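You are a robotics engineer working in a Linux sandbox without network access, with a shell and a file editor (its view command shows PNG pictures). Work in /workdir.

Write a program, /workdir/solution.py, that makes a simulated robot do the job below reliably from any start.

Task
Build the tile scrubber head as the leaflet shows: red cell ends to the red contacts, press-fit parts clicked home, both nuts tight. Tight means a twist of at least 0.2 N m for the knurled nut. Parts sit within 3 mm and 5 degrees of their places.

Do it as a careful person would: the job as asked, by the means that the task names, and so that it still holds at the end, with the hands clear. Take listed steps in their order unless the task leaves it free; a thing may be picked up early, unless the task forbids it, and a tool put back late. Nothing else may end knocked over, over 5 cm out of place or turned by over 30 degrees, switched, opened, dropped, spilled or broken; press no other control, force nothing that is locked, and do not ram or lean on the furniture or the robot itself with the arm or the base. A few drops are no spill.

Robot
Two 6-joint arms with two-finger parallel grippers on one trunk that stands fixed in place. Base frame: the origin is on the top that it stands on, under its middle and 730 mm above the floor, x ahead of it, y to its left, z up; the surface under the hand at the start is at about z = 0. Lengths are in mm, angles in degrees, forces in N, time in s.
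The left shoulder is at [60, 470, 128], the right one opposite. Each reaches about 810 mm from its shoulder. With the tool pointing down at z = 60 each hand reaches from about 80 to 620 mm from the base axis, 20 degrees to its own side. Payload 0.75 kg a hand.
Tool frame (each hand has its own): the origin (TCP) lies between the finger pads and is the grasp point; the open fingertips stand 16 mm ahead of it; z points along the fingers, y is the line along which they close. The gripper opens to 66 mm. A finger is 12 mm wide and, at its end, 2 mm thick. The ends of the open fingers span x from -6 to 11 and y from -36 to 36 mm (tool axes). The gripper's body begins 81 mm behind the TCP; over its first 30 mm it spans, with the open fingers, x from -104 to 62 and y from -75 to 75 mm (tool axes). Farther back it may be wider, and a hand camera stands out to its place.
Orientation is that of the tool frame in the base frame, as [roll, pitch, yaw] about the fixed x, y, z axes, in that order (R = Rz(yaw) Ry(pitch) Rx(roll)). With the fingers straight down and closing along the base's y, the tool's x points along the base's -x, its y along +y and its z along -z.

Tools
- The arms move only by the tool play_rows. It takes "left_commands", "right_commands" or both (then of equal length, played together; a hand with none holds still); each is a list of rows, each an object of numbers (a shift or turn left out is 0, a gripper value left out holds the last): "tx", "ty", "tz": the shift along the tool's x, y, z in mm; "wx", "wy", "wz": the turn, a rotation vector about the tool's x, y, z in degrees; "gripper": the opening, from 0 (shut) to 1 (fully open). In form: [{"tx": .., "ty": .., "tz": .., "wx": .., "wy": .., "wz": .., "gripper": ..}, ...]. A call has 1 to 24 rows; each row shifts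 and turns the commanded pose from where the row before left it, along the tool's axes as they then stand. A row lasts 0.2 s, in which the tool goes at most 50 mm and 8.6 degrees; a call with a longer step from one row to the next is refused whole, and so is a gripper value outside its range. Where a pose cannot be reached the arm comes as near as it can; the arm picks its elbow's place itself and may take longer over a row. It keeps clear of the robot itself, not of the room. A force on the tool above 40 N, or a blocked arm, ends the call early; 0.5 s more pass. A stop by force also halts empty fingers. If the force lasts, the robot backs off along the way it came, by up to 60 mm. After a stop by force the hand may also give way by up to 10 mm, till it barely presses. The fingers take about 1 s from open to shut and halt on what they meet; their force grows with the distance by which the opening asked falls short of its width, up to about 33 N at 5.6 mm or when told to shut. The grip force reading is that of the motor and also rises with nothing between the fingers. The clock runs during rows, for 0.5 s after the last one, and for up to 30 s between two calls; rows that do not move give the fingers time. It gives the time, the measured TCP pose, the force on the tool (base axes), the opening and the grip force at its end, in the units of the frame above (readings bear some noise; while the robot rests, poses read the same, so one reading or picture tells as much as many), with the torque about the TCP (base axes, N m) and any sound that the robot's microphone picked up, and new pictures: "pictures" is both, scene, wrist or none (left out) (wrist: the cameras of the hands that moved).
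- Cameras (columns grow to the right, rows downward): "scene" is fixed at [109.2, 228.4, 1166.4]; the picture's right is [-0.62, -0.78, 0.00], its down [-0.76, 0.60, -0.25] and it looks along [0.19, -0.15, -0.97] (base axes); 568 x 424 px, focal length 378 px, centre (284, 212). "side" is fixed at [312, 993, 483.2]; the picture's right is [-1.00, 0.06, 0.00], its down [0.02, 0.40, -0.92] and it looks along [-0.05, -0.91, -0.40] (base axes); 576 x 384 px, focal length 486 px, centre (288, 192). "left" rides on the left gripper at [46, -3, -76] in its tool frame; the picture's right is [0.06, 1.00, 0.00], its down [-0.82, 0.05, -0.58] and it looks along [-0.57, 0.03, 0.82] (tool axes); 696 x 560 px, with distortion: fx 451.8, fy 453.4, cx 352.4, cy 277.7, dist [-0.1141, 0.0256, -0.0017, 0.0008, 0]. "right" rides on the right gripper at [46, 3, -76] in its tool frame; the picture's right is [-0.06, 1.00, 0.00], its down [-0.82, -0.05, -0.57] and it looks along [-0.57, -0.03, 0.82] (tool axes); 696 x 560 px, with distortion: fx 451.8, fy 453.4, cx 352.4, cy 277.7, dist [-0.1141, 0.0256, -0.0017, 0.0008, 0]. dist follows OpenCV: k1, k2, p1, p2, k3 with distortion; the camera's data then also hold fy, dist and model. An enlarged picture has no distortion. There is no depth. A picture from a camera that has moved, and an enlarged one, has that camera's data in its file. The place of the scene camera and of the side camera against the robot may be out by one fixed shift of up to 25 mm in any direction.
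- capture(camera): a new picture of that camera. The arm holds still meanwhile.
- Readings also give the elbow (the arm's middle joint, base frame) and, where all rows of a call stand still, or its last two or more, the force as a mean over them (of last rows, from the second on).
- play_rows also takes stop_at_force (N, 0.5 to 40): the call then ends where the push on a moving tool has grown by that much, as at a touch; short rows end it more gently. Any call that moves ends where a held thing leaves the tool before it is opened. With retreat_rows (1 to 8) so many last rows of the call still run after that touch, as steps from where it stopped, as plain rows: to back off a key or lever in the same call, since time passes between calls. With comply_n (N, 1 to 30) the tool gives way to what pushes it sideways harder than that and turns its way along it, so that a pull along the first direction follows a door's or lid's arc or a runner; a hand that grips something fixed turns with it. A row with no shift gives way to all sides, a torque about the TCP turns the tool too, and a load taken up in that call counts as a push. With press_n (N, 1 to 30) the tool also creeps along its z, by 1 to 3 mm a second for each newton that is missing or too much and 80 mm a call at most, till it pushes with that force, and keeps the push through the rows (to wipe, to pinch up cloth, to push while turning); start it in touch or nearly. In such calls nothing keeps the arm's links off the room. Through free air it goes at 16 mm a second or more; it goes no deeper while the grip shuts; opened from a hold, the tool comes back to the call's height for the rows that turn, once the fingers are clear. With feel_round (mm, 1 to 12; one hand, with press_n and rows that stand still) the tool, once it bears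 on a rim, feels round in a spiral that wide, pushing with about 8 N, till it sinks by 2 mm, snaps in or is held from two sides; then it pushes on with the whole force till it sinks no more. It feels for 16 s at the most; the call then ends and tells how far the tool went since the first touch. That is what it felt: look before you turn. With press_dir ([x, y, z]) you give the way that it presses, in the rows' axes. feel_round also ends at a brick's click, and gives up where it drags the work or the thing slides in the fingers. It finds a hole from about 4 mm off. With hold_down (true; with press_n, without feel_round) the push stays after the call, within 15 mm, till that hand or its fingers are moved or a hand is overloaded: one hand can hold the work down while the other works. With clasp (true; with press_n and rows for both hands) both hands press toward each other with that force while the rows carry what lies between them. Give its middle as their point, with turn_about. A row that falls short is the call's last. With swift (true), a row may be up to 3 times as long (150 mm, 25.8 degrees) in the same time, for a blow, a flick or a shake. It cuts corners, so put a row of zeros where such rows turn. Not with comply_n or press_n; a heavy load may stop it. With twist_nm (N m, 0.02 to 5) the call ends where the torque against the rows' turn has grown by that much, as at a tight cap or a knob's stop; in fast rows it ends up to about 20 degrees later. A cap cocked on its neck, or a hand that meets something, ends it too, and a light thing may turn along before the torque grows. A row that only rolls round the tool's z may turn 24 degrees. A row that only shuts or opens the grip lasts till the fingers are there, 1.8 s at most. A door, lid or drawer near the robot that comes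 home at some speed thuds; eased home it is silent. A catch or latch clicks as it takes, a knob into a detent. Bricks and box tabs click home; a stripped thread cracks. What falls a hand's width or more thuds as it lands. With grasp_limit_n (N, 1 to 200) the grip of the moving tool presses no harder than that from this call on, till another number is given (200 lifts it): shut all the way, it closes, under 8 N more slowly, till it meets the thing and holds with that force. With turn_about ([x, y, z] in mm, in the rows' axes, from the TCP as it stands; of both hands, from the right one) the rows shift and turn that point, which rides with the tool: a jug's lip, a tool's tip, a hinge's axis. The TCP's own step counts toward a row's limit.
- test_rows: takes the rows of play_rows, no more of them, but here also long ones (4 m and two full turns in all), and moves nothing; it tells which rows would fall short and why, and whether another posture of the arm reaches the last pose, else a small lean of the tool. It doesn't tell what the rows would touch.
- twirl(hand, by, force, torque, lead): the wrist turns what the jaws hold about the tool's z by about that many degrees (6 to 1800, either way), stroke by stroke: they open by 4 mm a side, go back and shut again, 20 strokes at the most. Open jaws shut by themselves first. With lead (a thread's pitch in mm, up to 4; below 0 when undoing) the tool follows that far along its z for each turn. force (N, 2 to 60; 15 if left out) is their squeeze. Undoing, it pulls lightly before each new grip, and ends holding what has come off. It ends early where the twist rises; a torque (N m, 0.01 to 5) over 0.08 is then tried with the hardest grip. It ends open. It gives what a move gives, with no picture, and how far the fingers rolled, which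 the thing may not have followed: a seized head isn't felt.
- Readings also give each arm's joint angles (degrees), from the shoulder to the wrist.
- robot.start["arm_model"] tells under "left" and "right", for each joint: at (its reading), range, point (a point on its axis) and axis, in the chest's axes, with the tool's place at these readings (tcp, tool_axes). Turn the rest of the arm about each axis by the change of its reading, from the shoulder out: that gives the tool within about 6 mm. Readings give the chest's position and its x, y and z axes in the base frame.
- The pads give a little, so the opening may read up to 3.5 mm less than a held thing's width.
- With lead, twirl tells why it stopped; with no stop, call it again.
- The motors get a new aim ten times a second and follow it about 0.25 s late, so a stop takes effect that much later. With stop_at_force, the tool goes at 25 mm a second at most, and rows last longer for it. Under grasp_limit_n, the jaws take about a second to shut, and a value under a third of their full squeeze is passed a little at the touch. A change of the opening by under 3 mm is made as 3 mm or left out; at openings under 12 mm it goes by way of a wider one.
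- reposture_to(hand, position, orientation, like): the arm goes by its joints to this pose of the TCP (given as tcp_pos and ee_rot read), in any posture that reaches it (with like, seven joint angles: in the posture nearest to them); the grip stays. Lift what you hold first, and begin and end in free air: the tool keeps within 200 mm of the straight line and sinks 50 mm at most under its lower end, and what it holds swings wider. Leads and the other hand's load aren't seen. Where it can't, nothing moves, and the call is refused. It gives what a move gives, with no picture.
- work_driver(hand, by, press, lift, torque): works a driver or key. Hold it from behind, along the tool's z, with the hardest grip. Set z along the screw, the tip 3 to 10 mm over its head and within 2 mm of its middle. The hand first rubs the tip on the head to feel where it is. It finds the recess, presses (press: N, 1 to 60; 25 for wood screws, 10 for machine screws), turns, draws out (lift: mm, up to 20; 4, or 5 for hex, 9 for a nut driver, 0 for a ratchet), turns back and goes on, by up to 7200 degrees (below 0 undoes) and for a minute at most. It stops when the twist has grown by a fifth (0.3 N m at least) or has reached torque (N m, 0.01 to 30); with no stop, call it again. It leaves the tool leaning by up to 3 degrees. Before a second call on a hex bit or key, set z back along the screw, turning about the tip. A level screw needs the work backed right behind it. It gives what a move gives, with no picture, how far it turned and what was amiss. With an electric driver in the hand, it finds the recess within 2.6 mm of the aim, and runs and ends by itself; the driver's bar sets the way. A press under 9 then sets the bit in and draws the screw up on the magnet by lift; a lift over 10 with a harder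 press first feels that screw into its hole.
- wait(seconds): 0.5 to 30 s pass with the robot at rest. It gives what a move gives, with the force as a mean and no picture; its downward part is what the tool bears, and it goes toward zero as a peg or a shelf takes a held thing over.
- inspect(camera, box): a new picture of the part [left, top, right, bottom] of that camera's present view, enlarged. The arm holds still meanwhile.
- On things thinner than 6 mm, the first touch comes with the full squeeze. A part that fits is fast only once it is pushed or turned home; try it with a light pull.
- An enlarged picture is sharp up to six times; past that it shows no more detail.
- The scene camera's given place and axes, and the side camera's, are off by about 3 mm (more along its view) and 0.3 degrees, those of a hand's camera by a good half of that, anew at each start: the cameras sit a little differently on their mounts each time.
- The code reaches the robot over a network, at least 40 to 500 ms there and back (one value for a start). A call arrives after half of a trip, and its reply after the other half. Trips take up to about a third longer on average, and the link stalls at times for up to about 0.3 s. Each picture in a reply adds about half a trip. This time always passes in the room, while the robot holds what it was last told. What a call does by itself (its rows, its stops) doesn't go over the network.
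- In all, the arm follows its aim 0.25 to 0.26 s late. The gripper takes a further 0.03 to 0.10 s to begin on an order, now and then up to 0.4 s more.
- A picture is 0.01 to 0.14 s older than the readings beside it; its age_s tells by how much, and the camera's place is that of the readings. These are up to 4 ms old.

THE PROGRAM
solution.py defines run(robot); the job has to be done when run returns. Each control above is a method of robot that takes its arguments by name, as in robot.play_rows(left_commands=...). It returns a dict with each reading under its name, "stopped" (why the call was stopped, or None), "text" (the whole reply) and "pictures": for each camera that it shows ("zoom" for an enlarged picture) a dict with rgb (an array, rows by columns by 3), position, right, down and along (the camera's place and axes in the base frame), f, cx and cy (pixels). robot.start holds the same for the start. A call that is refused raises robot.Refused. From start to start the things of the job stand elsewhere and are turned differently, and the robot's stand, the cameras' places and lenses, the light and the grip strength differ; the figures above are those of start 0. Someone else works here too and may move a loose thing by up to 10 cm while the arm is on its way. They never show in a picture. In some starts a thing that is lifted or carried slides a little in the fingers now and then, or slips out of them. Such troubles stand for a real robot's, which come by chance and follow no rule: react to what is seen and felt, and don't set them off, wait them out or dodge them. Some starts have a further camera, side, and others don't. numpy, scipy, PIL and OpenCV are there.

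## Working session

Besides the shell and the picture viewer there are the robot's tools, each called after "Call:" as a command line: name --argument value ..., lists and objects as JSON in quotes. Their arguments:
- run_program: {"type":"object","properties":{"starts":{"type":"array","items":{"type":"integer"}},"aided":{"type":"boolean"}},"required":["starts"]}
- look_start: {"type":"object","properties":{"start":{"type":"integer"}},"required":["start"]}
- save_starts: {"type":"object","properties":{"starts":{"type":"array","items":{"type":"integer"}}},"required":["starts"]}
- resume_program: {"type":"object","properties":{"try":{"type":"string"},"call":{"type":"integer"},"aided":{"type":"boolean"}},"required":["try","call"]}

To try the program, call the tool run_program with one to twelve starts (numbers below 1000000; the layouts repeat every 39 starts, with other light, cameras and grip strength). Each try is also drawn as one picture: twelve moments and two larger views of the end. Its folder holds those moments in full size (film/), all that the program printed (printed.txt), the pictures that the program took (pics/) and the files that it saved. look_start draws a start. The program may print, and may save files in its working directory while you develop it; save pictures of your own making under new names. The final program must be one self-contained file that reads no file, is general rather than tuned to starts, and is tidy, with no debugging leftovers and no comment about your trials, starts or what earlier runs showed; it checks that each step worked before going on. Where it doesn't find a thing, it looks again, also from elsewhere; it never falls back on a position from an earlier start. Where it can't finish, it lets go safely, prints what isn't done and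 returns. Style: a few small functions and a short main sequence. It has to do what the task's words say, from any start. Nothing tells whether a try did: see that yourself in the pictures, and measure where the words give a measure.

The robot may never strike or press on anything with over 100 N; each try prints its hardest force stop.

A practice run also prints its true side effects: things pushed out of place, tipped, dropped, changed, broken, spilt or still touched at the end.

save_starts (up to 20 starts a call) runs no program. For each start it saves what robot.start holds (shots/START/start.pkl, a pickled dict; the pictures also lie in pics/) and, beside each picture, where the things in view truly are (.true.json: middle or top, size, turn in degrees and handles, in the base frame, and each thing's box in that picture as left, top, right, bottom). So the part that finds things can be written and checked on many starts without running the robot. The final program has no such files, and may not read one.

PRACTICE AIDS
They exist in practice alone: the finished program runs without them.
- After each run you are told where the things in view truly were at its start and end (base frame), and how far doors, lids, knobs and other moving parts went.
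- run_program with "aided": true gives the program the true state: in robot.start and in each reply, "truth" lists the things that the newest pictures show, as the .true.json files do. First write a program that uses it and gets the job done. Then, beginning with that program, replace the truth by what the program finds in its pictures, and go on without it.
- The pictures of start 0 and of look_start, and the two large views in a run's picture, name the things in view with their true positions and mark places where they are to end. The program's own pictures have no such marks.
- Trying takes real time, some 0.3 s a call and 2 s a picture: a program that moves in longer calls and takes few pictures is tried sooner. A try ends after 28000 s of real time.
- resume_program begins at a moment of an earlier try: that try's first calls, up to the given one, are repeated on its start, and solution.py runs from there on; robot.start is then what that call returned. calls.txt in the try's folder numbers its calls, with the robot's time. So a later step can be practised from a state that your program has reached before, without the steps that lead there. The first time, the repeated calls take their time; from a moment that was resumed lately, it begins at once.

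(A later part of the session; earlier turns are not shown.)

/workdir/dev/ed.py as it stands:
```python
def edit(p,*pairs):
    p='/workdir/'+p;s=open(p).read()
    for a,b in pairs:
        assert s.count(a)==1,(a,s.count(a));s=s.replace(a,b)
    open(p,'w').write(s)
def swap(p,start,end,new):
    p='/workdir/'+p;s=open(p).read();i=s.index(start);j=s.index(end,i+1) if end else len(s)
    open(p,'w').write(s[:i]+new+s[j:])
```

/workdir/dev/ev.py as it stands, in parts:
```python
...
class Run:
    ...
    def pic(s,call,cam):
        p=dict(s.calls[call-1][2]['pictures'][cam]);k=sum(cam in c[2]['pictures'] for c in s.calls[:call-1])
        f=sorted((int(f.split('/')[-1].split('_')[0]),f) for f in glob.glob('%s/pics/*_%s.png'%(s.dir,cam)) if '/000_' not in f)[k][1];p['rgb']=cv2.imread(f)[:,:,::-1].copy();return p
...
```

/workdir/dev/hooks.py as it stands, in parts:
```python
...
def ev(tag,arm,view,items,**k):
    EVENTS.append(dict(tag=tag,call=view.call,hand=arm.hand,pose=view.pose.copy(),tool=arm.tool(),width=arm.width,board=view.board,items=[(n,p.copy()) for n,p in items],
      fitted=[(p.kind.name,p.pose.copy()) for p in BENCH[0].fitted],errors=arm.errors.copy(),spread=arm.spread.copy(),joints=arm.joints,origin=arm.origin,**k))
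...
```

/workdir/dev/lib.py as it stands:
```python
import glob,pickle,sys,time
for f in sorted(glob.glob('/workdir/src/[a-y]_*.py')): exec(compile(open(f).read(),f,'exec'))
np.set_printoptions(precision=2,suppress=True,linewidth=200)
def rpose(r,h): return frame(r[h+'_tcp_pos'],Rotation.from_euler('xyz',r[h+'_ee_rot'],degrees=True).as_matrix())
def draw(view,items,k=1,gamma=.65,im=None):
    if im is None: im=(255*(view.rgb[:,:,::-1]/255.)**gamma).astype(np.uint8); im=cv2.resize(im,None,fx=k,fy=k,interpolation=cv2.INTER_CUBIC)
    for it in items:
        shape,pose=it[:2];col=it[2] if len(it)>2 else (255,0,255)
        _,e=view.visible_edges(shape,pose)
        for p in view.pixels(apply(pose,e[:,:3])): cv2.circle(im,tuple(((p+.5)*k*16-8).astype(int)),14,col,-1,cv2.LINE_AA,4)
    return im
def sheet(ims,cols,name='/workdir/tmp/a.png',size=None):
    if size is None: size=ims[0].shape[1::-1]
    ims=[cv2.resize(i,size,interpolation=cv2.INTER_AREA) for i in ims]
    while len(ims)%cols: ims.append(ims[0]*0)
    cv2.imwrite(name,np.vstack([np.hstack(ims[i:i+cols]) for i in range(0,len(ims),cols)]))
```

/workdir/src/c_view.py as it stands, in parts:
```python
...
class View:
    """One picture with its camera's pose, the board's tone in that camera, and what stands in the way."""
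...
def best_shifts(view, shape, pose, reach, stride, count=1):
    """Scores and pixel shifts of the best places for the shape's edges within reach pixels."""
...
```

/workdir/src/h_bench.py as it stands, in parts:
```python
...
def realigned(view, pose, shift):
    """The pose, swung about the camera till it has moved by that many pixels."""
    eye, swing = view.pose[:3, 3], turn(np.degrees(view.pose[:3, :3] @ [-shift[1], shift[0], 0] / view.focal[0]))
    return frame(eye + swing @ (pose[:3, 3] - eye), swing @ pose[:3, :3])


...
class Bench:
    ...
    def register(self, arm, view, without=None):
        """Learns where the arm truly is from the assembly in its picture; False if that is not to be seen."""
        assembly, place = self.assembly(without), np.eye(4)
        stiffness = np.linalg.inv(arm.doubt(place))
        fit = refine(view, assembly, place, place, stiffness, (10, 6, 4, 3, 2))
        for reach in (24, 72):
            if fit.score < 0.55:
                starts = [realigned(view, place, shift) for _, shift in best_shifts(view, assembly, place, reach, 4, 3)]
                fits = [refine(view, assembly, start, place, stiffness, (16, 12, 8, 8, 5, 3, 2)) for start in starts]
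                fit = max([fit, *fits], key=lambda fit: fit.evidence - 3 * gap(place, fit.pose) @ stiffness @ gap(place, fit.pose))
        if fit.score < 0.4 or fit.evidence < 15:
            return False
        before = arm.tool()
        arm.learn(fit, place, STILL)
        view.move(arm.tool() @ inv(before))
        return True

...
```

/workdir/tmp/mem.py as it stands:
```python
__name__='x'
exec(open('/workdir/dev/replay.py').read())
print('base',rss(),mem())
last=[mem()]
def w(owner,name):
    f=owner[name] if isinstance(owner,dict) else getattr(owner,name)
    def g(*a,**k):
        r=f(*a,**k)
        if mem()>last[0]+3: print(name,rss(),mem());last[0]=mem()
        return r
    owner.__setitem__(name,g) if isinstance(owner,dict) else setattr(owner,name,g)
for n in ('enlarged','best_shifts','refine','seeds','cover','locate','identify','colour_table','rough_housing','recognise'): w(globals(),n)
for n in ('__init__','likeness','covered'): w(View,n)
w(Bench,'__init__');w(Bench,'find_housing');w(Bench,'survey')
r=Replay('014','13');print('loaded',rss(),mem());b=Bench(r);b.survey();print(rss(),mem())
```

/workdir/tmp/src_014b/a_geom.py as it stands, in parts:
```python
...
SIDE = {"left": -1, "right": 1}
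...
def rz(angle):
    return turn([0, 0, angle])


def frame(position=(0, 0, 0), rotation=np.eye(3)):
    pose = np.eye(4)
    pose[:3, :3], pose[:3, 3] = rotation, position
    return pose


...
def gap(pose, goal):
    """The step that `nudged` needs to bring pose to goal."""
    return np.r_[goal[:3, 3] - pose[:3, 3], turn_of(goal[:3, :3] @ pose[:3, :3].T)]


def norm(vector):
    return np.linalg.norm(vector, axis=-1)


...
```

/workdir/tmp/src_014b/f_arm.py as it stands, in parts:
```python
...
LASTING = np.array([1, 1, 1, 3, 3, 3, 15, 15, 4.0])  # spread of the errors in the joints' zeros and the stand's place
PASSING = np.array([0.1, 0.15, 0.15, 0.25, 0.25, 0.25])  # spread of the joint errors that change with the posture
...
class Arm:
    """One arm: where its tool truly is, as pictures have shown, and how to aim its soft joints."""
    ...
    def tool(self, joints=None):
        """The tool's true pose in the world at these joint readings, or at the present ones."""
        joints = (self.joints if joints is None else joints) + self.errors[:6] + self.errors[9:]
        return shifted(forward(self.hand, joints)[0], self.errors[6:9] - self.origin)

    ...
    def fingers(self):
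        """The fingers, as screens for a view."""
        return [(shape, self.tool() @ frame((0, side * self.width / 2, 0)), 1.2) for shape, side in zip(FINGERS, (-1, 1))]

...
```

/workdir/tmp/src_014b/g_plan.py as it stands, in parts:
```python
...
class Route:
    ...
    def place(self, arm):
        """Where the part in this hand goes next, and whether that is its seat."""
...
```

```bash
cd /workdir && sed -n 50,125p src/a_geom.py
```

```text
def apply(pose, points):
    return np.asarray(points, float) @ pose[:3, :3].T + pose[:3, 3]


def shifted(pose, shift):
    return frame(pose[:3, 3] + shift, pose[:3, :3])


def nudged(pose, step):
    """The pose after a shift and a turn about its own origin, both along the outer axes."""
    return frame(pose[:3, 3] + step[:3], turn(step[3:]) @ pose[:3, :3])


def gap(pose, goal):
    """The step that `nudged` needs to bring pose to goal."""
    return np.r_[goal[:3, 3] - pose[:3, 3], turn_of(goal[:3, :3] @ pose[:3, :3].T)]


def norm(vector):
    return np.linalg.norm(vector, axis=-1)


def unit(vector):
    return vector / np.maximum(norm(vector), 1e-9)[..., None]


def tilt_of(pose):
    return math.degrees(math.acos(np.clip(pose[2, 2], -1, 1)))


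def shoulder(hand):
    return np.array([60.0, -470.0 * SIDE[hand], 128.0])


def forward(hand, joints):
    """Tool pose, and a point and the direction of each joint's axis."""
    side, rotation, point = SIDE[hand], np.eye(3), shoulder(hand)
    spin, bend = np.array([0.0, 0.0, side]), np.array([0.0, 1.0, 0.0])
    links = [(spin, (0, 0, 0)), (bend, (ELBOW_OFFSET, 0, UPPER_ARM)), (bend, (0, 0, FOREARM)),
             (spin, (0, 0, 0)), (bend, (0, 0, 0)), (spin, (0, 0, WRIST_TO_TCP))]
    points, axes = [], []
    for angle, (axis, link) in zip(joints, links):
        points.append(point)
        axes.append(rotation @ axis)
        rotation = rotation @ turn(axis * angle)
        point = point + rotation @ link
    return frame(point, rotation), np.array(points), np.array(axes)


def jacobian(hand, joints, point):
    """Shift (mm) and turn (degrees) of a point that rides with the tool, for one degree of each joint."""
    _, points, axes = forward(hand, joints)
    return np.vstack([np.radians(np.cross(axes, point - points)).T, axes.T])


def inverse(hand, poses):
    """Joint angles for tool poses, with the elbow up and the wrist bent down; out of reach, the arm is nearly stretched."""
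    side = SIDE[hand]
    x, y, z = np.moveaxis(poses[..., :3, 3] - WRIST_TO_TCP * poses[..., :3, 2] - shoulder(hand), -1, 0)
    upper, crank = math.hypot(UPPER_ARM, ELBOW_OFFSET), math.atan2(ELBOW_OFFSET, UPPER_ARM)
    cosine = (x * x + y * y + z * z - upper ** 2 - FOREARM ** 2) / (2 * upper * FOREARM)
    bend, heading = np.arccos(np.clip(cosine, -0.99, 0.99)), np.arctan2(y, x)
    lean = np.arctan2(np.hypot(x, y), z) - np.arctan2(FOREARM * np.sin(bend), upper + FOREARM * np.cos(bend)) - crank
    pitch = lean + bend + crank
    across = np.stack([-np.sin(heading), np.cos(heading), 0 * heading], -1)
    along = np.stack([np.cos(heading) * np.sin(pitch), np.sin(heading) * np.sin(pitch), np.cos(pitch)], -1)
    wrist = np.stack([np.cross(across, along), across, along], -2) @ poses[..., :3, :3]
    return np.degrees(np.stack([
        side * heading, lean, bend + crank, side * np.arctan2(wrist[..., 1, 2], wrist[..., 0, 2]),
        np.arccos(np.clip(wrist[..., 2, 2], -1, 1)), side * np.arctan2(wrist[..., 2, 1], -wrist[..., 2, 0])], -1))
```

```bash
cd /workdir && cat > tmp/e1.py <<'E'
exec(open('/workdir/dev/ed.py').read())
edit('src/a_geom.py',('''    return np.linalg.norm(vector, axis=-1)''','''    return np.sqrt(np.einsum("...i,...i", vector, vector))'''))
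E
python3 tmp/e1.py; time python3 tmp/mem.py; grep -n "norm(" src/*.py | grep -i -E "int|pixels|shift" | cut -c1-170; grep -n -E "SETBACK|calib|register" runs/014_start14/trace.txt | head -24 | cut -c1-160
```

```text
base 101 101
loaded 115 115
__init__ 130 130
best_shifts 136 148
__init__ 233 233
best_shifts 232 258
covered 268 278
seeds 289 308
149 308
src/d_parts.py:94:        self.radius = norm(points - self.middle).max()
src/e_find.py:170:        explained = any(fit.merit > 0.9 and norm(apply(fit.pose, kind.middle) - point) < 1.1 * kind.radius for fit in fits)
src/f_arm.py:98:        kept = np.r_[np.ones(9), np.full(6, 0.9 * math.exp(-norm(joints - self.joints) / 20))]
src/f_arm.py:160:            count = int(max(norm(step[:3]) / 49, norm(step[3:]) / 8.4)) + 1
src/f_arm.py:314:        dense = np.vstack([corners[0], *(np.linspace(a, b, int(norm(b - a) / 6) + 2)[1:] for a, b in zip(corners, corners[1:]))])
src/h_bench.py:188:        changed = cv2.resize(cv2.dilate(np.uint8(norm(view.coarse() - self.first_tones) > 0.25), np.ones((3, 3))), view.size) > 0
src/h_bench.py:307:            fits += locate(view, kind, floor, lambda point: norm(point - part.middle) < 130, part.middle, view.covered(pieces(kindred)))
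2:  17   45.2   register False  [0. 0. 0. 0. 0. 0.]
3:  18   49.4   register False  [0. 0. 0. 0. 0. 0.]
4:  19   55.8   register False  [0. 0. 0. 0. 0. 0.]
5:  20   60.4   register False  [0. 0. 0. 0. 0. 0.]
6:  20   60.4 SETBACK in calibrate the left hand does not see the housing
9:  35  105.7   register False  [0. 0. 0. 0. 0. 0.]
10:  36  109.9   register False  [0. 0. 0. 0. 0. 0.]
11:  37  116.2   register False  [0. 0. 0. 0. 0. 0.]
12:  38  120.8   register False  [0. 0. 0. 0. 0. 0.]
13:  38  120.8 SETBACK in calibrate the left hand does not see the housing
16:  54  166.2   register False  [0. 0. 0. 0. 0. 0.]
17:  55  170.3   register True s0.71 e1486 [-7.5  8.5 -3.2 -4.2  4.3  4.2]
18:  57  177.0   register True s0.73 e1524 [ 0.8 -0.9  0.9 -0.2 -0.1  0.4]
19:  58  181.3   register True s0.73 e1577 [-0.6 -0.4  0.   0.   0.1  0.1]
20:  61  192.2   register True s0.75 e1446 [-4.  -3.6 -0.2 -0.1  2.3 -1.2]
21:  62  196.2   register True s0.75 e1461 [ 0.   0.5  0.4 -0.1  0.2 -0. ]
22:  64  202.8   register True s0.76 e1406 [ 0.6 -0.6 -0.4 -0.1  0.1  0.1]
27:  67  217.4 SETBACK in pick the part has moved
49:  99  298.0   register True s0.69 e348 [ 1.1  0.5  1.2  0.1 -0.3  0.2]
53: 100  300.2   register True s0.71 e324 [ 0.1 -0.1  0.1 -0.  -0.1 -0. ]
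58: 101  302.7   register True s0.71 e283 [-0.5  0.1  0.3  0.  -0.  -0. ]
61: 102  304.6   register True s0.70 e270 [ 0.   0.3  0.3 -0.  -0.   0.1]
65: 103  306.1   register True s0.71 e271 [-0.1 -0.   0.2  0.  -0.  -0. ]
69: 104  307.6   register True s0.71 e262 [ 0.1  0.  -0.2  0.  -0.1 -0. ]
real	0m22.727s
user	0m23.120s
sys	0m0.359s
```

```bash
cd /workdir && cat > tmp/e1.py <<'E'
exec(open('/workdir/dev/ed.py').read())
edit('src/h_bench.py',('''        for reach in (24, 72):
            if fit.score < 0.55:
                starts = [realigned(view, place, shift) for _, shift in best_shifts(view, assembly, place, reach, 4, 3)]
''','''        for reach, yaws in [(24, [0]), (72, [0])] + [(140, range(-12, 13, 3))] * (arm.hand not in self.tones):
            if fit.score < 0.55:
                places = [(score, realigned(view, turned, shift)) for turned in (frame(rotation=rz(yaw)) for yaw in yaws)
                          for score, shift in best_shifts(view, assembly, turned, reach, 4, 3)]
                starts = [pose for _, pose in sorted(places, key=lambda place: -place[0])[:2 + len(yaws)]]
'''))
E
python3 tmp/e1.py; cat > tmp/cal.py <<'E'
__name__='x'
exec(open('/workdir/dev/ev.py').read())
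rng=np.random.default_rng(int(sys.argv[1]))
class B(Bench):
    def __init__(s): s.seats=[];s.tones={}
for name in sys.argv[2:]:
    R=Run(name);E=[e for e in R.events if e['tag']=='register'][:18]
    for hand in SIDE:
        good=[e for e in E if e['hand']==hand and e['ok']][:3];es=[e for e in E if e['hand']==hand][:3]
        out=[]
        for e in es:
            a=Arm.__new__(Arm);a.hand=hand;a.origin=e['origin'];a.joints=e['joints'];a.width=e['width'];a.mount=R.mounts[hand]
            a.errors=good[-1]['errors'].copy();true=a.tool()
            a.spread=np.diag(np.r_[LASTING,PASSING]**2)
            a.errors=a.errors+(rng.normal(size=15)*np.r_[LASTING*[.8,.8,.8,1.2,1.2,1.2,.6,.6,1],PASSING] if int(sys.argv[1]) else -a.errors)
            off=gap(true,a.tool());v=View(R.pic(e['call'],hand),a.tool()@a.mount,a.fingers());t=time.time()
            ok=B().register(a,v);out.append('%s off %.0fmm %.1f° -> %.1f (%.1fs)'%('ok' if ok else 'NO',norm(off[:3]),norm(off[3:]),norm(gap(true,a.tool())[:3]),time.time()-t))
        print(name,hand,' | '.join(out))
E
python3 tmp/cal.py 0 014:14; python3 tmp/cal.py 1 014:14 014:7 014:8 014:10 014:11 014:12 014:16 014:17
```

```text
014:14 left ok off 10mm 7.6° -> 0.4 (2.1s) | ok off 11mm 7.4° -> 1.0 (1.9s) | ok off 12mm 7.4° -> 1.1 (1.9s)
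014:14 right ok off 5mm 2.7° -> 0.8 (0.3s) | ok off 5mm 2.8° -> 0.6 (0.3s) | ok off 7mm 2.6° -> 0.1 (0.3s)
014:14 left ok off 25mm 6.2° -> 0.4 (0.7s) | ok off 18mm 3.2° -> 1.0 (0.3s) | NO off 56mm 8.0° -> 55.8 (2.0s)
014:14 right ok off 20mm 3.6° -> 0.8 (0.5s) | ok off 15mm 4.9° -> 0.6 (1.6s) | ok off 7mm 4.1° -> 0.1 (0.3s)
014:7 left ok off 18mm 9.7° -> 1.1 (0.5s) | ok off 28mm 6.9° -> 1.6 (1.8s) | NO off 51mm 9.2° -> 50.7 (1.7s)
014:7 right ok off 30mm 6.2° -> 0.9 (1.7s) | ok off 4mm 5.4° -> 1.3 (0.2s) | ok off 12mm 2.9° -> 0.1 (0.3s)
014:8 left ok off 46mm 10.4° -> 0.3 (1.6s) | NO off 34mm 8.9° -> 34.2 (1.6s) | ok off 2mm 5.9° -> 0.2 (0.3s)
014:8 right ok off 22mm 5.2° -> 0.3 (0.5s) | ok off 31mm 9.0° -> 0.4 (1.7s) | ok off 15mm 3.0° -> 0.1 (0.3s)
014:10 left ok off 34mm 11.4° -> 0.4 (1.7s) | ok off 25mm 6.4° -> 0.5 (1.8s) | ok off 24mm 3.0° -> 0.4 (0.5s)
014:10 right NO off 35mm 7.0° -> 35.3 (1.7s) | ok off 18mm 6.0° -> 5.9 (1.4s) | ok off 17mm 3.6° -> 0.1 (0.2s)
014:11 left ok off 16mm 3.4° -> 2.2 (0.3s) | ok off 29mm 4.2° -> 0.6 (0.5s) | ok off 7mm 7.3° -> 0.0 (1.6s)
014:11 right ok off 10mm 8.2° -> 0.9 (1.6s) | ok off 4mm 2.9° -> 1.0 (0.2s) | ok off 22mm 5.5° -> 0.1 (0.5s)
014:12 left ok off 8mm 3.4° -> 0.3 (0.3s) | ok off 11mm 1.4° -> 0.6 (0.3s) | ok off 40mm 10.3° -> 0.0 (1.7s)
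014:12 right ok off 25mm 4.2° -> 0.3 (0.5s) | ok off 32mm 5.5° -> 0.3 (1.4s) | ok off 19mm 9.5° -> 0.1 (1.6s)
014:16 left ok off 20mm 5.7° -> 0.3 (1.8s) | ok off 7mm 4.5° -> 0.5 (0.3s) | ok off 36mm 7.0° -> 0.4 (1.8s)
014:16 right ok off 16mm 13.7° -> 0.6 (1.8s) | ok off 22mm 9.0° -> 3.7 (1.7s) | ok off 15mm 7.3° -> 0.1 (1.7s)
014:17 left ok off 7mm 5.5° -> 0.9 (0.3s) | NO off 23mm 3.6° -> 23.4 (1.9s) | ok off 50mm 10.0° -> 0.3 (1.7s)
014:17 right ok off 24mm 6.8° -> 0.7 (1.8s) | ok off 14mm 4.5° -> 1.1 (0.3s) | ok off 39mm 11.2° -> 0.4 (1.8s)
```

```bash
cd /workdir; cat dev/x_press.py; cat tmp/snaps.py; python3 tmp/snaps.py 014 | cut -c1-200 | head -100
```

```text
def _trial(r,c,bench,arm,seat,placing,height):
    if bench.seats.index(seat) in (2,5,8) and not arm.clicked:
        try:
            for push in (12,20,27,32)[:4 if seat.kind is MOTOR else 3]:
                if not arm.clicked: arm.dip(0.5,push);say('  TRIAL',seat.kind.name,push,arm.reply[arm.hand+'_contact_force'])
        except Setback: say('  TRIAL stopped')
        measure(bench,arm,placing)
wrap(G,'press_home',_trial)
import sys,glob,re
for f in sorted(glob.glob('/workdir/runs/%s_start*/trace.txt'%sys.argv[1])):
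    L=open(f).read().split('\n');part=None;seq=[]
    for i,l in enumerate(L):
        if ' PART ' in l:
            part=' '.join(l.split()[3:5]);seq=[]
        m=re.search(r'dip \S+ push (\d+) went \[.*?(\S+)\]',l)
        if m and int(m[1])>2:
            F=next((re.search(r'F \[(.*?)\]',x)[1] for x in L[i:i+4] if ' hold ' in x),'')
            seq.append('%s:%s(%s)'%(m[1],m[2],','.join('%.0f'%float(v) for v in F.split())))
        if 'STOPPED' in l and 'force' in l: seq.append('STOP')
        if 'HEARD' in l: seq.append(l.split('HEARD ')[1])
        if 'let go' in l and seq and part: print(f.split('/')[-2][4:],part,' '.join(seq));seq=[]
start10 0 fuse 9:-0.4(0,-0,10) 15:-0.5(7,14,17) snap 21:-4.1(9,15,20)
start10 1 control 9:-0.4(5,6,18) 15:-0.9(4,8,21) snap 21:-3.6(8,9,23)
start10 2 motor 20:-0.3() 27:-0.2() STOP
start10 3 cell 9:-1.3(-4,8,6) 15:-1.4(1,-3,14) 21:-0.1(11,-17,23) 27:-0.2(4,-8,25) 40:-2.6(12,-18,33)
start10 3 cell snap 9:-0.6(4,-7,13)
start10 4 cell snap
start10 5 idler 12:-0.2() 20:-0.1() STOP
start10 7 pinion 9:-0.5(3,-4,13) 15:-0.5(4,-5,16) 21:-0.5(5,-8,20) snap, snap 27:-3.2(8,-12,24)
start10 8 drive 12:-0.2() 20:-0.1() 27:-0.3(-5,9,20)
start10 11 knurled STOP
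start10 11 knurled STOP
start11 0 fuse 9:-0.2(6,-4,10) 15:-1.1(-2,1,13) 21:-3.4(-2,3,12) snap 27:-1.5(8,-8,24)
start11 1 control 9:-0.2(9,14,16) 15:-0.1(10,13,22) STOP
start11 1 control 9:-0.9(9,12,16) 18:-0.1(6,7,18) STOP snap
start11 2 motor thud
start11 2 motor 20:-0.2() 32:-0.3(13,20,26)
start11 3 cell snap
start11 4 cell snap
start11 5 idler STOP
start11 7 pinion 9:-0.5(13,-15,20) snap 15:-1.2(6,-7,20)
start11 8 drive 12:-0.1() 27:0.(-2,1,28)
start11 11 knurled snap
start11 17 brush 9:-1.5(-6,7,8) 15:-0.2(8,-10,21) 21:-0.1(2,-2,22) snap 27:-0.9(11,-13,32)
start11 18 brush 9:-0.1(-0,0,9) 15:0.2(2,-6,18) 21:-0.2(5,-8,20) snap 27:-0.9(11,-22,26)
start12 0 fuse 9:-0.2(-1,-5,9) 15:-1.3(5,7,15) snap 21:-4.5(1,-1,13)
start12 1 control 9:-0.4(-3,-3,10) 15:-2.4(6,7,15) snap 21:-2.2(10,12,23)
start12 2 motor 12:-0.1() 20:-0.3() 27:-0.2() STOP
start12 3 cell snap
start12 4 cell 9:-0.1(5,5,15) 15:-0.2(2,3,16) snap 21:-5.3(-1,-2,12)
start12 5 idler 12:-0.2() 20:-0.()
start12 7 pinion 9:-1.2(16,-19,17) 15:-0.7(14,-18,22) STOP
start12 7 pinion 9:-0.4(-13,-15,7) snap 18:-2.1(-10,-12,12)
start12 8 drive 12:-0.() 20:-0.1() 27:-0.1(4,-5,24)
start12 11 knurled snap
start12 17 brush 9:-0.8(13,-18,19) snap 15:-1.1(12,-16,24)
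start12 18 brush 9:-0.3(8,-14,18) snap 15:-0.8(2,-3,17)
start14 0 fuse 9:-0.2(0,2,11) 21:-1.9(8,-11,18) snap 27:-2.3(8,-15,25)
start14 1 control 15:-0.9(5,9,19) snap 21:-3.8(-1,-2,14)
start14 2 motor 12:-0.4() snap 20:-1.1(10,-12,16)
start14 3 cell snap 9:-1.4(2,-1,11)
start14 4 cell snap 9:-4.4(-2,-2,8)
start14 5 idler 12:-0.1() STOP
start14 7 pinion 9:-4.3(4,-5,10) snap 15:-1.3(-6,8,9)
start14 8 drive 12:0.1() 27:-0.2(3,-5,31)
start14 12 knurled STOP
start16 0 fuse 9:-0.8(0,1,11) snap 15:-3.5(8,-10,14)
start16 1 control 9:-0.3(-5,5,9) 15:-0.7(2,-4,15) 21:-2.1(14,-16,19) snap 27:-2.1(-1,-2,18)
start16 2 motor 12:-0.() 20:-0.1() 32:-0.1(9,-12,31)
start16 3 cell snap
start16 4 cell snap 9:-2.8(4,7,12)
start16 5 idler 12:0.2() 20:0.1()
start16 7 pinion 9:-0.4(2,-4,11) 15:-0.1(-1,1,14) snap 21:-1.5(13,-15,25)
start16 8 drive 12:0.1()
start16 11 knurled snap
start16 12 knurled STOP
start17 0 fuse 9:-0.1(-5,10,11) 15:-0.2(-1,4,14) 21:-0.5(4,-4,18) 27:-0.8(8,-9,25) snap
start17 1 control 9:0.2(4,6,14) 15:0.1(-5,-7,12) STOP
start17 1 control 9:0.1(-8,-11,8) 21:-0.2(15,17,26) STOP
start17 1 control 9:-0.3(-6,-8,8)
start17 1 control 9:-0.1(6,8,15) 18:-2.9(6,7,16) STOP snap
start17 2 motor 27:-0.7()
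start17 3 cell snap 9:-0.9(4,-6,14)
start17 4 cell snap 9:-3.1(-8,-10,6)
start17 5 idler STOP
start17 7 pinion snap 9:-2.1(12,-16,15)
start17 8 drive 12:-2.1()
start17 10 sole STOP
start17 10 sole STOP
start17 11 knurled snap
start18 0 fuse 15:-0.1(0,-1,16) 21:-0.1(-2,4,19) snap 27:-4.2(8,-11,23)
start18 1 control 9:0.1(3,2,13) 21:0.1(4,6,21) 27:-0.1(11,12,26) STOP snap
start18 2 motor 12:-0.1() 27:-0.2()
start18 3 cell snap
start18 4 cell snap 9:-2.3(-5,-6,8)
start18 5 idler 12:-0.2() 20:-0.2()
start18 7 pinion 9:-0.5(-2,4,13) snap 15:-1.1(7,-8,20)
start18 8 drive 20:-0.1() STOP
start19 0 fuse 9:-3.6(-7,8,9) snap 15:-1.1(-3,3,17)
start19 1 control 9:-0.4(1,1,11) 21:-2.5(1,1,13) snap 27:-0.9(12,16,27)
start19 2 motor 12:-0.() 20:-0.1() 27:-0.2()
start19 3 cell snap 9:-1.1(-6,11,6)
start19 4 cell snap
start19 5 idler 12:-1.7() 20:-0.1()
start19 7 pinion 9:-0.8(3,-5,12) snap 15:-1.3(-11,16,11)
start19 8 drive 20:0.1() 27:-0.2(-3,4,24)
start19 11 knurled snap
start19 17 brush 9:-0.4(-12,14,7) 15:-0.4(12,-15,24) snap 21:-0.9(14,-16,31)
start19 18 brush 9:-0.2(8,-16,18) 15:-0.5(9,-16,22) snap 21:-0.8(12,-22,28)
start7 0 fuse 9:-0.1(-9,12,7) 15:-0.1(7,-11,16) 21:-1.3(15,-20,23) 27:-0.1(13,-19,27) STOP
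start8 0 fuse 9:-1.3(2,-4,10) 15:-1.2(7,-5,17) 21:-1.1(8,-7,22) snap 27:-3.2(-0,-5,19)
start8 1 control 15:-0.(-6,-8,13) 21:-0.2(6,6,21) snap 27:-3.6(9,10,24)
start8 2 motor 12:-0.3() 20:-0.2() 27:-0.2() 32:-0.3(13,-18,26)
start8 3 cell 9:-0.8(6,-8,17) snap 15:-3.7(7,-10,17)
start8 4 cell snap 9:-2.4(3,6,9)
start8 5 idler 12:-0.2() 20:-0.1() STOP
start8 7 pinion 9:-0.5(9,-12,17) snap
start8 8 drive 20:-0.1() 27:-2.1(16,-20,29)
start8 11 knurled STOP
```

```bash
cd /workdir && sed -n '/PART 0/,$p' runs/014_start7/trace.txt | grep -v -E "register|  off" | head -90 | cut -c1-190; ls runs/014_start7/film
```

```text
  23   66.4 PART 0 fuse cpu 41
  25   77.7   sight fuse True T m1.49 s0.84 tilt 0 [128.3  69.4  13.1] moved [-1.7 -0.6  0.1] turned 0 arm [-0.1  0.3 -2.   0.2  0.1 -0. ]
  25   77.7  grip left w20 tooltilt 22 q [  48.   57.   35.  -15.   74. -127.]
  26   82.2   sight fuse True  m1.55 s0.84 tilt 0 [129.4  67.6  12.9] moved [ 1.1 -1.8 -0.2] turned 0 arm [ 1.1 -0.7  3.  -0.2 -0.4 -0. ]
  27   84.8   fingers 30 -> 29.9 tip [131.3  70.4  26.6]
  29   89.6   stroke from [-1.6 -0.6 -2.3] to [-0.4  1.1 -6.8] [0.3 0.2 0.1]
  30   92.1   stroke from [-0.4  1.1 -6.8] to [-1.8  0.6 -9.3] [ 0.2  0.5 -0.2]
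  31   94.9   stroke from [-1.8  0.6 -9.3] to [-2.5  1.4 -8.2] [ 0.2  0.5 -0.1]
  32   96.8   fingers 0 -> 19.0 tip [129.3  69.4  11. ]
  33   99.4   hold s0.74 e23 slid [ 1.1  0.  -2.7  0.   0.   0.5] at [131.6  67.2  21.2] ax [-0.8  0.9] F [ 24.6 -27.4   1.5] w19.0
  33   99.4   flipped e10 
  33   99.4  place SEAT tooltilt 22 q [  55.   38.   65.  -17.   65. -116.]
  34  103.6   hold s0.86 e30 slid [ 0.  -0.1  0.1 -0.3  0.1 -0.3] at [45.3 77.1 51.4] ax [-0.9  1.4] F [ 2.8 -4.4  5.8] w19.0
  35  106.8   stroke from [ 1.  -0.4  9.9] to [-0.8 -0.1  2. ] [-0.1 -0.1 -0. ]
  35  106.8   hold s0.87 e31 slid [ 0.1 -0.  -0.1 -0.  -0.   0. ] at [43.9 77.4 43.4] ax [-0.4  0.5] F [-0.4  0.4  3.7] w19.0
  35  106.8  lined up h 6.9
  36  110.9   dip 14.9 push 2 went [-0.2  0.8 -8.2]
  36  110.9   hold s0.86 e30 slid [ 0.  0. -0. -0. -0.  0.] at [44.3 78.5 35.3] ax [-0.1 -0.2] F [-11.2  14.2   4.5] w19.0
  37  114.1   hold s0.87 e30 slid [-0.  0.  0. -0. -0. -0.] at [44.3 78.1 33.9] ax [-0.2  0.1] F [-1.  -0.8 13.8] w19.0
  38  117.4   hold s0.87 e30 slid [-0.   0.   0.1 -0.  -0.   0. ] at [44.3 77.9 32.9] ax [-0.3  0. ] F [ 5.9 -9.9 17.6] w19.0
  39  120.0   dip 1.0 push 9 went [-0.1 -0.1 -0.1]
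  39  120.0   hold s0.88 e31 slid [ 0.  0. -0.  0.  0. -0.] at [44.3 77.9 32.9] ax [-0.4 -0.1] F [-8.7 11.9  6.9] w19.0
  40  122.6   dip 1.0 push 15 went [-0.2 -0.1 -0.1]
  40  122.6   hold s0.87 e30 slid [ 0.  0. -0. -0.  0. -0.] at [44.3 77.9 32.8] ax [-0.4 -0.1] F [  6.9 -11.1  16.5] w19.0
  41  125.0   dip 1.0 push 21 went [-0.5  0.3 -1.3]
  41  125.0   hold s0.87 e30 slid [-0.   0.   0.1 -0.   0.   0.1] at [44.3 78.4 31.4] ax [-0.5 -0.1] F [ 15.1 -19.9  23.3] w19.0
  42  127.4   dip 1.0 push 27 went [-0.3  0.  -0.1]
  42  127.4   hold s0.87 e30 slid [ 0.  0. -0. -0. -0. -0.] at [44.3 78.4 31.4] ax [-0.5 -0.1] F [ 13.2 -19.3  26.8] w19.0
  43  129.6 STOPPED stopped in row 2 (left hand): the force on the tool passed its limit at 40 N (the readings
  43  129.6 SETBACK in dip stopped in row 2 (left hand): the force on the tool passed its limit at 40 N (the readings
  44  133.9   let go None w18.7
  47  142.0 PART 0 fuse cpu 46
  47  142.0  place SEAT tooltilt 22 q [  55.   39.   65.  -17.   65. -116.]
  48  146.9   hold s0.60 e19 slid [-11.6   1.9  -8.8   1.4 -25.3  -6.7] at [34.4 76.2 61. ] ax [22.9  4.1] F [-9.3 11.5  3.6] w19.0
  48  146.9 SETBACK in measure the part has swung in the fingers
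  49  151.6   let go None w19.0
  50  155.0   hold s0.71 e24 slid [ 9.7 -0.3 17.4  1.4 19.   0.4] at [128.7  69.3   0.5] ax [6.8 1.3] F [-22.2  24.   -3.1] w19.0
  52  161.4   let go 33 w33.0
  63  167.5 survey origin [390.9 -45.6  17. ] missing [] inside ['motor'] scene moved [ 0.  0. -0.  0.  0.  0.]
  63  167.5 PART 0 fuse cpu 72
  64  210.1   sight fuse True T m1.52 s0.81 tilt 0 [106.7  93.5  13. ] moved [-1.   0.2  0. ] turned 0 arm [-0.8  0.2 -1.8  0.1  0.3  0. ]
  64  210.1  grip left w20 tooltilt 15 q [  47.   52.   43.  -10.   76. -124.]
  65  213.8   sight fuse True  m1.58 s0.79 tilt 0 [106.1  92.6  12.9] moved [-0.6 -0.8 -0.1] turned 0 arm [-0.4 -0.2  0.9 -0.1  0.1  0. ]
  66  215.9   fingers 30 -> 29.9 tip [107.1  96.5  23.6]
  67  218.4   stroke from [ 0.4  3.7 -5.3] to [-1.7  2.1 -7.5] [0.7 0.5 0. ]
  69  222.0   fingers 0 -> 18.7 tip [105.9  93.5  12.4]
  70  224.9   hold s0.75 e31 slid [ 0.7  0.6  0.6 -0.4  0.1 -0.8] at [105.6  93.6  16.5] ax [0.1 0.2] F [ 8.7 -7.6 -4.7] w18.7
  70  224.9   flipped e21 
  70  224.9  place SEAT tooltilt 15 q [  53.   42.   57.  -10.   74. -123.]
  71  228.8   hold s0.70 e28 slid [ 0.2 -0.  -0.3 -0.1  0.2 -0. ] at [46.5 77.4 54.3] ax [-1.2  1.6] F [ 2.5 -1.3 10. ] w18.7
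  72  231.8   stroke from [ 2.2 -0.1 12.8] to [ 3.2  0.  11.6] [-1.2 -1.1  0.2]
  72  231.8   hold s0.77 e32 slid [-0.  0.  0.  0.  0. -0.] at [47.6 77.5 53.1] ax [-1.5  1.6] F [-2.   6.4 10.9] w18.7
  73  234.9   stroke from [ 3.2  0.  11.6] to [ 5.1 -0.1  9.4] [-1.1 -1.3  0.3]
  73  234.9   hold s0.77 e32 slid [ 0. -0. -0. -0.  0. -0.] at [49.5 77.4 51. ] ax [-1.6  1.5] F [-5.9 12.9  6. ] w18.7
  74  237.9   stroke from [ 5.1 -0.1  9.4] to [4.9 0.  9.4] [-1.  -1.2  0.6]
  74  237.9   hold s0.76 e32 slid [ 0.  0. -0. -0. -0.  0.] at [49.2 77.5 51. ] ax [-1.5  1.3] F [-6.2 14.7  7.4] w18.7
  75  240.9   stroke from [4.9 0.  9.5] to [4.8 0.1 9.5] [-0.9 -1.1  0.5]
  75  240.9   hold s0.77 e32 slid [ 0. -0. -0. -0.  0. -0.] at [49.2 77.6 51. ] ax [-1.4  1.3] F [-6.1 14.5  7.3] w18.7
  76  244.2   stroke from [4.8 0.1 9.5] to [4.9 0.1 9.4] [-0.8 -1.   0.3]
  76  244.2   hold s0.76 e32 slid [-0.  -0.   0.  -0.   0.   0.1] at [49.3 77.6 50.9] ax [-1.3  1.2] F [-7.3 14.   7.9] w18.7
  77  247.5   stroke from [4.9 0.1 9.4] to [4.7 0.1 9.4] [-0.6 -0.8  0.4]
  77  247.5   hold s0.77 e32 slid [ 0.   0.  -0.   0.1  0.  -0. ] at [49.1 77.6 50.9] ax [-1.1  0.9] F [ 5.7 -2.8 15.7] w18.7
  78  250.8   stroke from [4.7 0.1 9.4] to [4.7 0.2 9.5] [-0.3 -0.8  0.4]
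  78  250.8   hold s0.77 e32 slid [-0. -0.  0. -0. -0. -0.] at [49.1 77.7 51. ] ax [-1.1  0.8] F [-1.4  9.1  7.9] w18.7
  79  254.0   stroke from [4.7 0.2 9.5] to [4.5 0.3 9.5] [-0.3 -0.6  0.5]
  79  254.0 SETBACK in line_up the part does not come to rest over its seat
  80  258.4   let go None w18.7
  80  258.4 PART 0 fuse cpu 77
  80  258.4  place SEAT tooltilt 15 q [  53.   42.   56.  -10.   74. -123.]
  81  261.4   hold s0.78 e32 slid [-0.  -0.   0.  -0.1  0.   0.2] at [43.4 72.4 61. ] ax [-1.4  1.8] F [ 14.5 -17.6  10.4] w18.7
  82  264.8   stroke from [-1.  -5.1 19.5] to [ 1.6 -5.6 18.6] [-1.9 -1.   0.2]
  82  264.8   hold s0.78 e33 slid [-0.   0.  -0.   0.  -0.1  0.1] at [46.  72.  60.1] ax [-1.3  2.2] F [-7.4  9.4 12.8] w18.7
  83  268.1   stroke from [ 1.6 -5.6 18.6] to [ 2.4 -5.5 18.2] [-1.3 -0.9 -0.5]
  83  268.1   hold s0.79 e33 slid [-0.  0.  0.  0. -0.  0.] at [46.7 72.  59.7] ax [-1.2  1.7] F [-3.5  0.9 15.8] w18.7
  84  271.5   stroke from [ 2.4 -5.5 18.1] to [ 2.1 -5.  18.1] [-0.8 -0.6 -0.1]
  84  271.5   hold s0.79 e33 slid [ 0.  -0.  -0.1 -0.  -0.1 -0.1] at [46.4 72.6 59.8] ax [-0.9  1.2] F [-10.8  11.2  10.8] w18.7
  85  275.2   stroke from [ 2.1 -5.  18.3] to [ 6.9 -1.9  8. ] [-1.3 -1.3  0.3]
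  85  275.2   hold s0.80 e34 slid [-0.3  0.   0.7  0.  -0.   0.1] at [51.2 75.5 48.7] ax [-1.6  1.6] F [ 3.6 -5.3 15.9] w19.0
  86  278.7   stroke from [ 6.8 -2.   7.2] to [ 3.8 -1.1  8.3] [-0.8 -0.8  0.3]
  86  278.7   hold s0.78 e33 slid [ 0.2 -0.1 -0.5 -0.2  0.1 -0.1] at [48.2 76.5 50.3] ax [-1.1  1.4] F [ 12.3 -11.9  18.7] w18.7
  87  282.2   stroke from [ 3.8 -1.   8.8] to [ 3.5 -0.7  8.9] [-0.7 -0.6  0.3]
  87  282.2   hold s0.79 e33 slid [ 0.1 -0.  -0.2 -0.  -0.1  0. ] at [47.9 76.9 50.6] ax [-0.9  1.1] F [-3.9  9.9  8.5] w18.7
  88  285.4   stroke from [ 3.5 -0.7  9.1] to [ 3.5 -0.5  9.3] [-0.3 -0.6  0.2]
  88  285.4   hold s0.77 e32 slid [ 0.   0.  -0.1  0.1  0.   0. ] at [47.9 77.  50.8] ax [-0.9  0.6] F [-6.8 14.9  8.5] w18.7
  89  288.6   stroke from [ 3.5 -0.5  9.3] to [ 3.3 -0.5  9.3] [-0.3 -0.4  0.6]
  89  288.6 SETBACK in line_up the part does not come to rest over its seat
  90  293.1   let go None w18.7
  91  296.2   hold s0.70 e27 slid [-0.3  0.   0.6  0.  -0.1  0.1] at [106.   95.8   1.7] ax [0.5 0.2] F [-19.8  20.7  -0.9] w18.7
  93  302.1   let go 33 w32.8
 104  307.7 survey origin [390.9 -45.6  17. ] missing [] inside ['motor'] scene moved [ 0.  0. -0.  0.  0.  0.]
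00_0s.png
01_12s.png
02_43s.png
03_64s.png
04_85s.png
05_114s.png
06_139s.png
07_177s.png
08_235s.png
09_275s.png
10_369s.png
11_436s.png
```

```bash
cd /workdir && python3 -c "
import cv2,numpy as np
ims=[cv2.imread('runs/014_start7/film/'+f) for f in ('05_114s.png','08_235s.png','09_275s.png')]
print([i.shape for i in ims]);cv2.imwrite('tmp/b.png',np.vstack(ims))"; python3 dev/ev.py 014:7:42,48,72,76,82,86 full
```

```text
[(400, 640, 3), (400, 640, 3), (400, 640, 3)]
```

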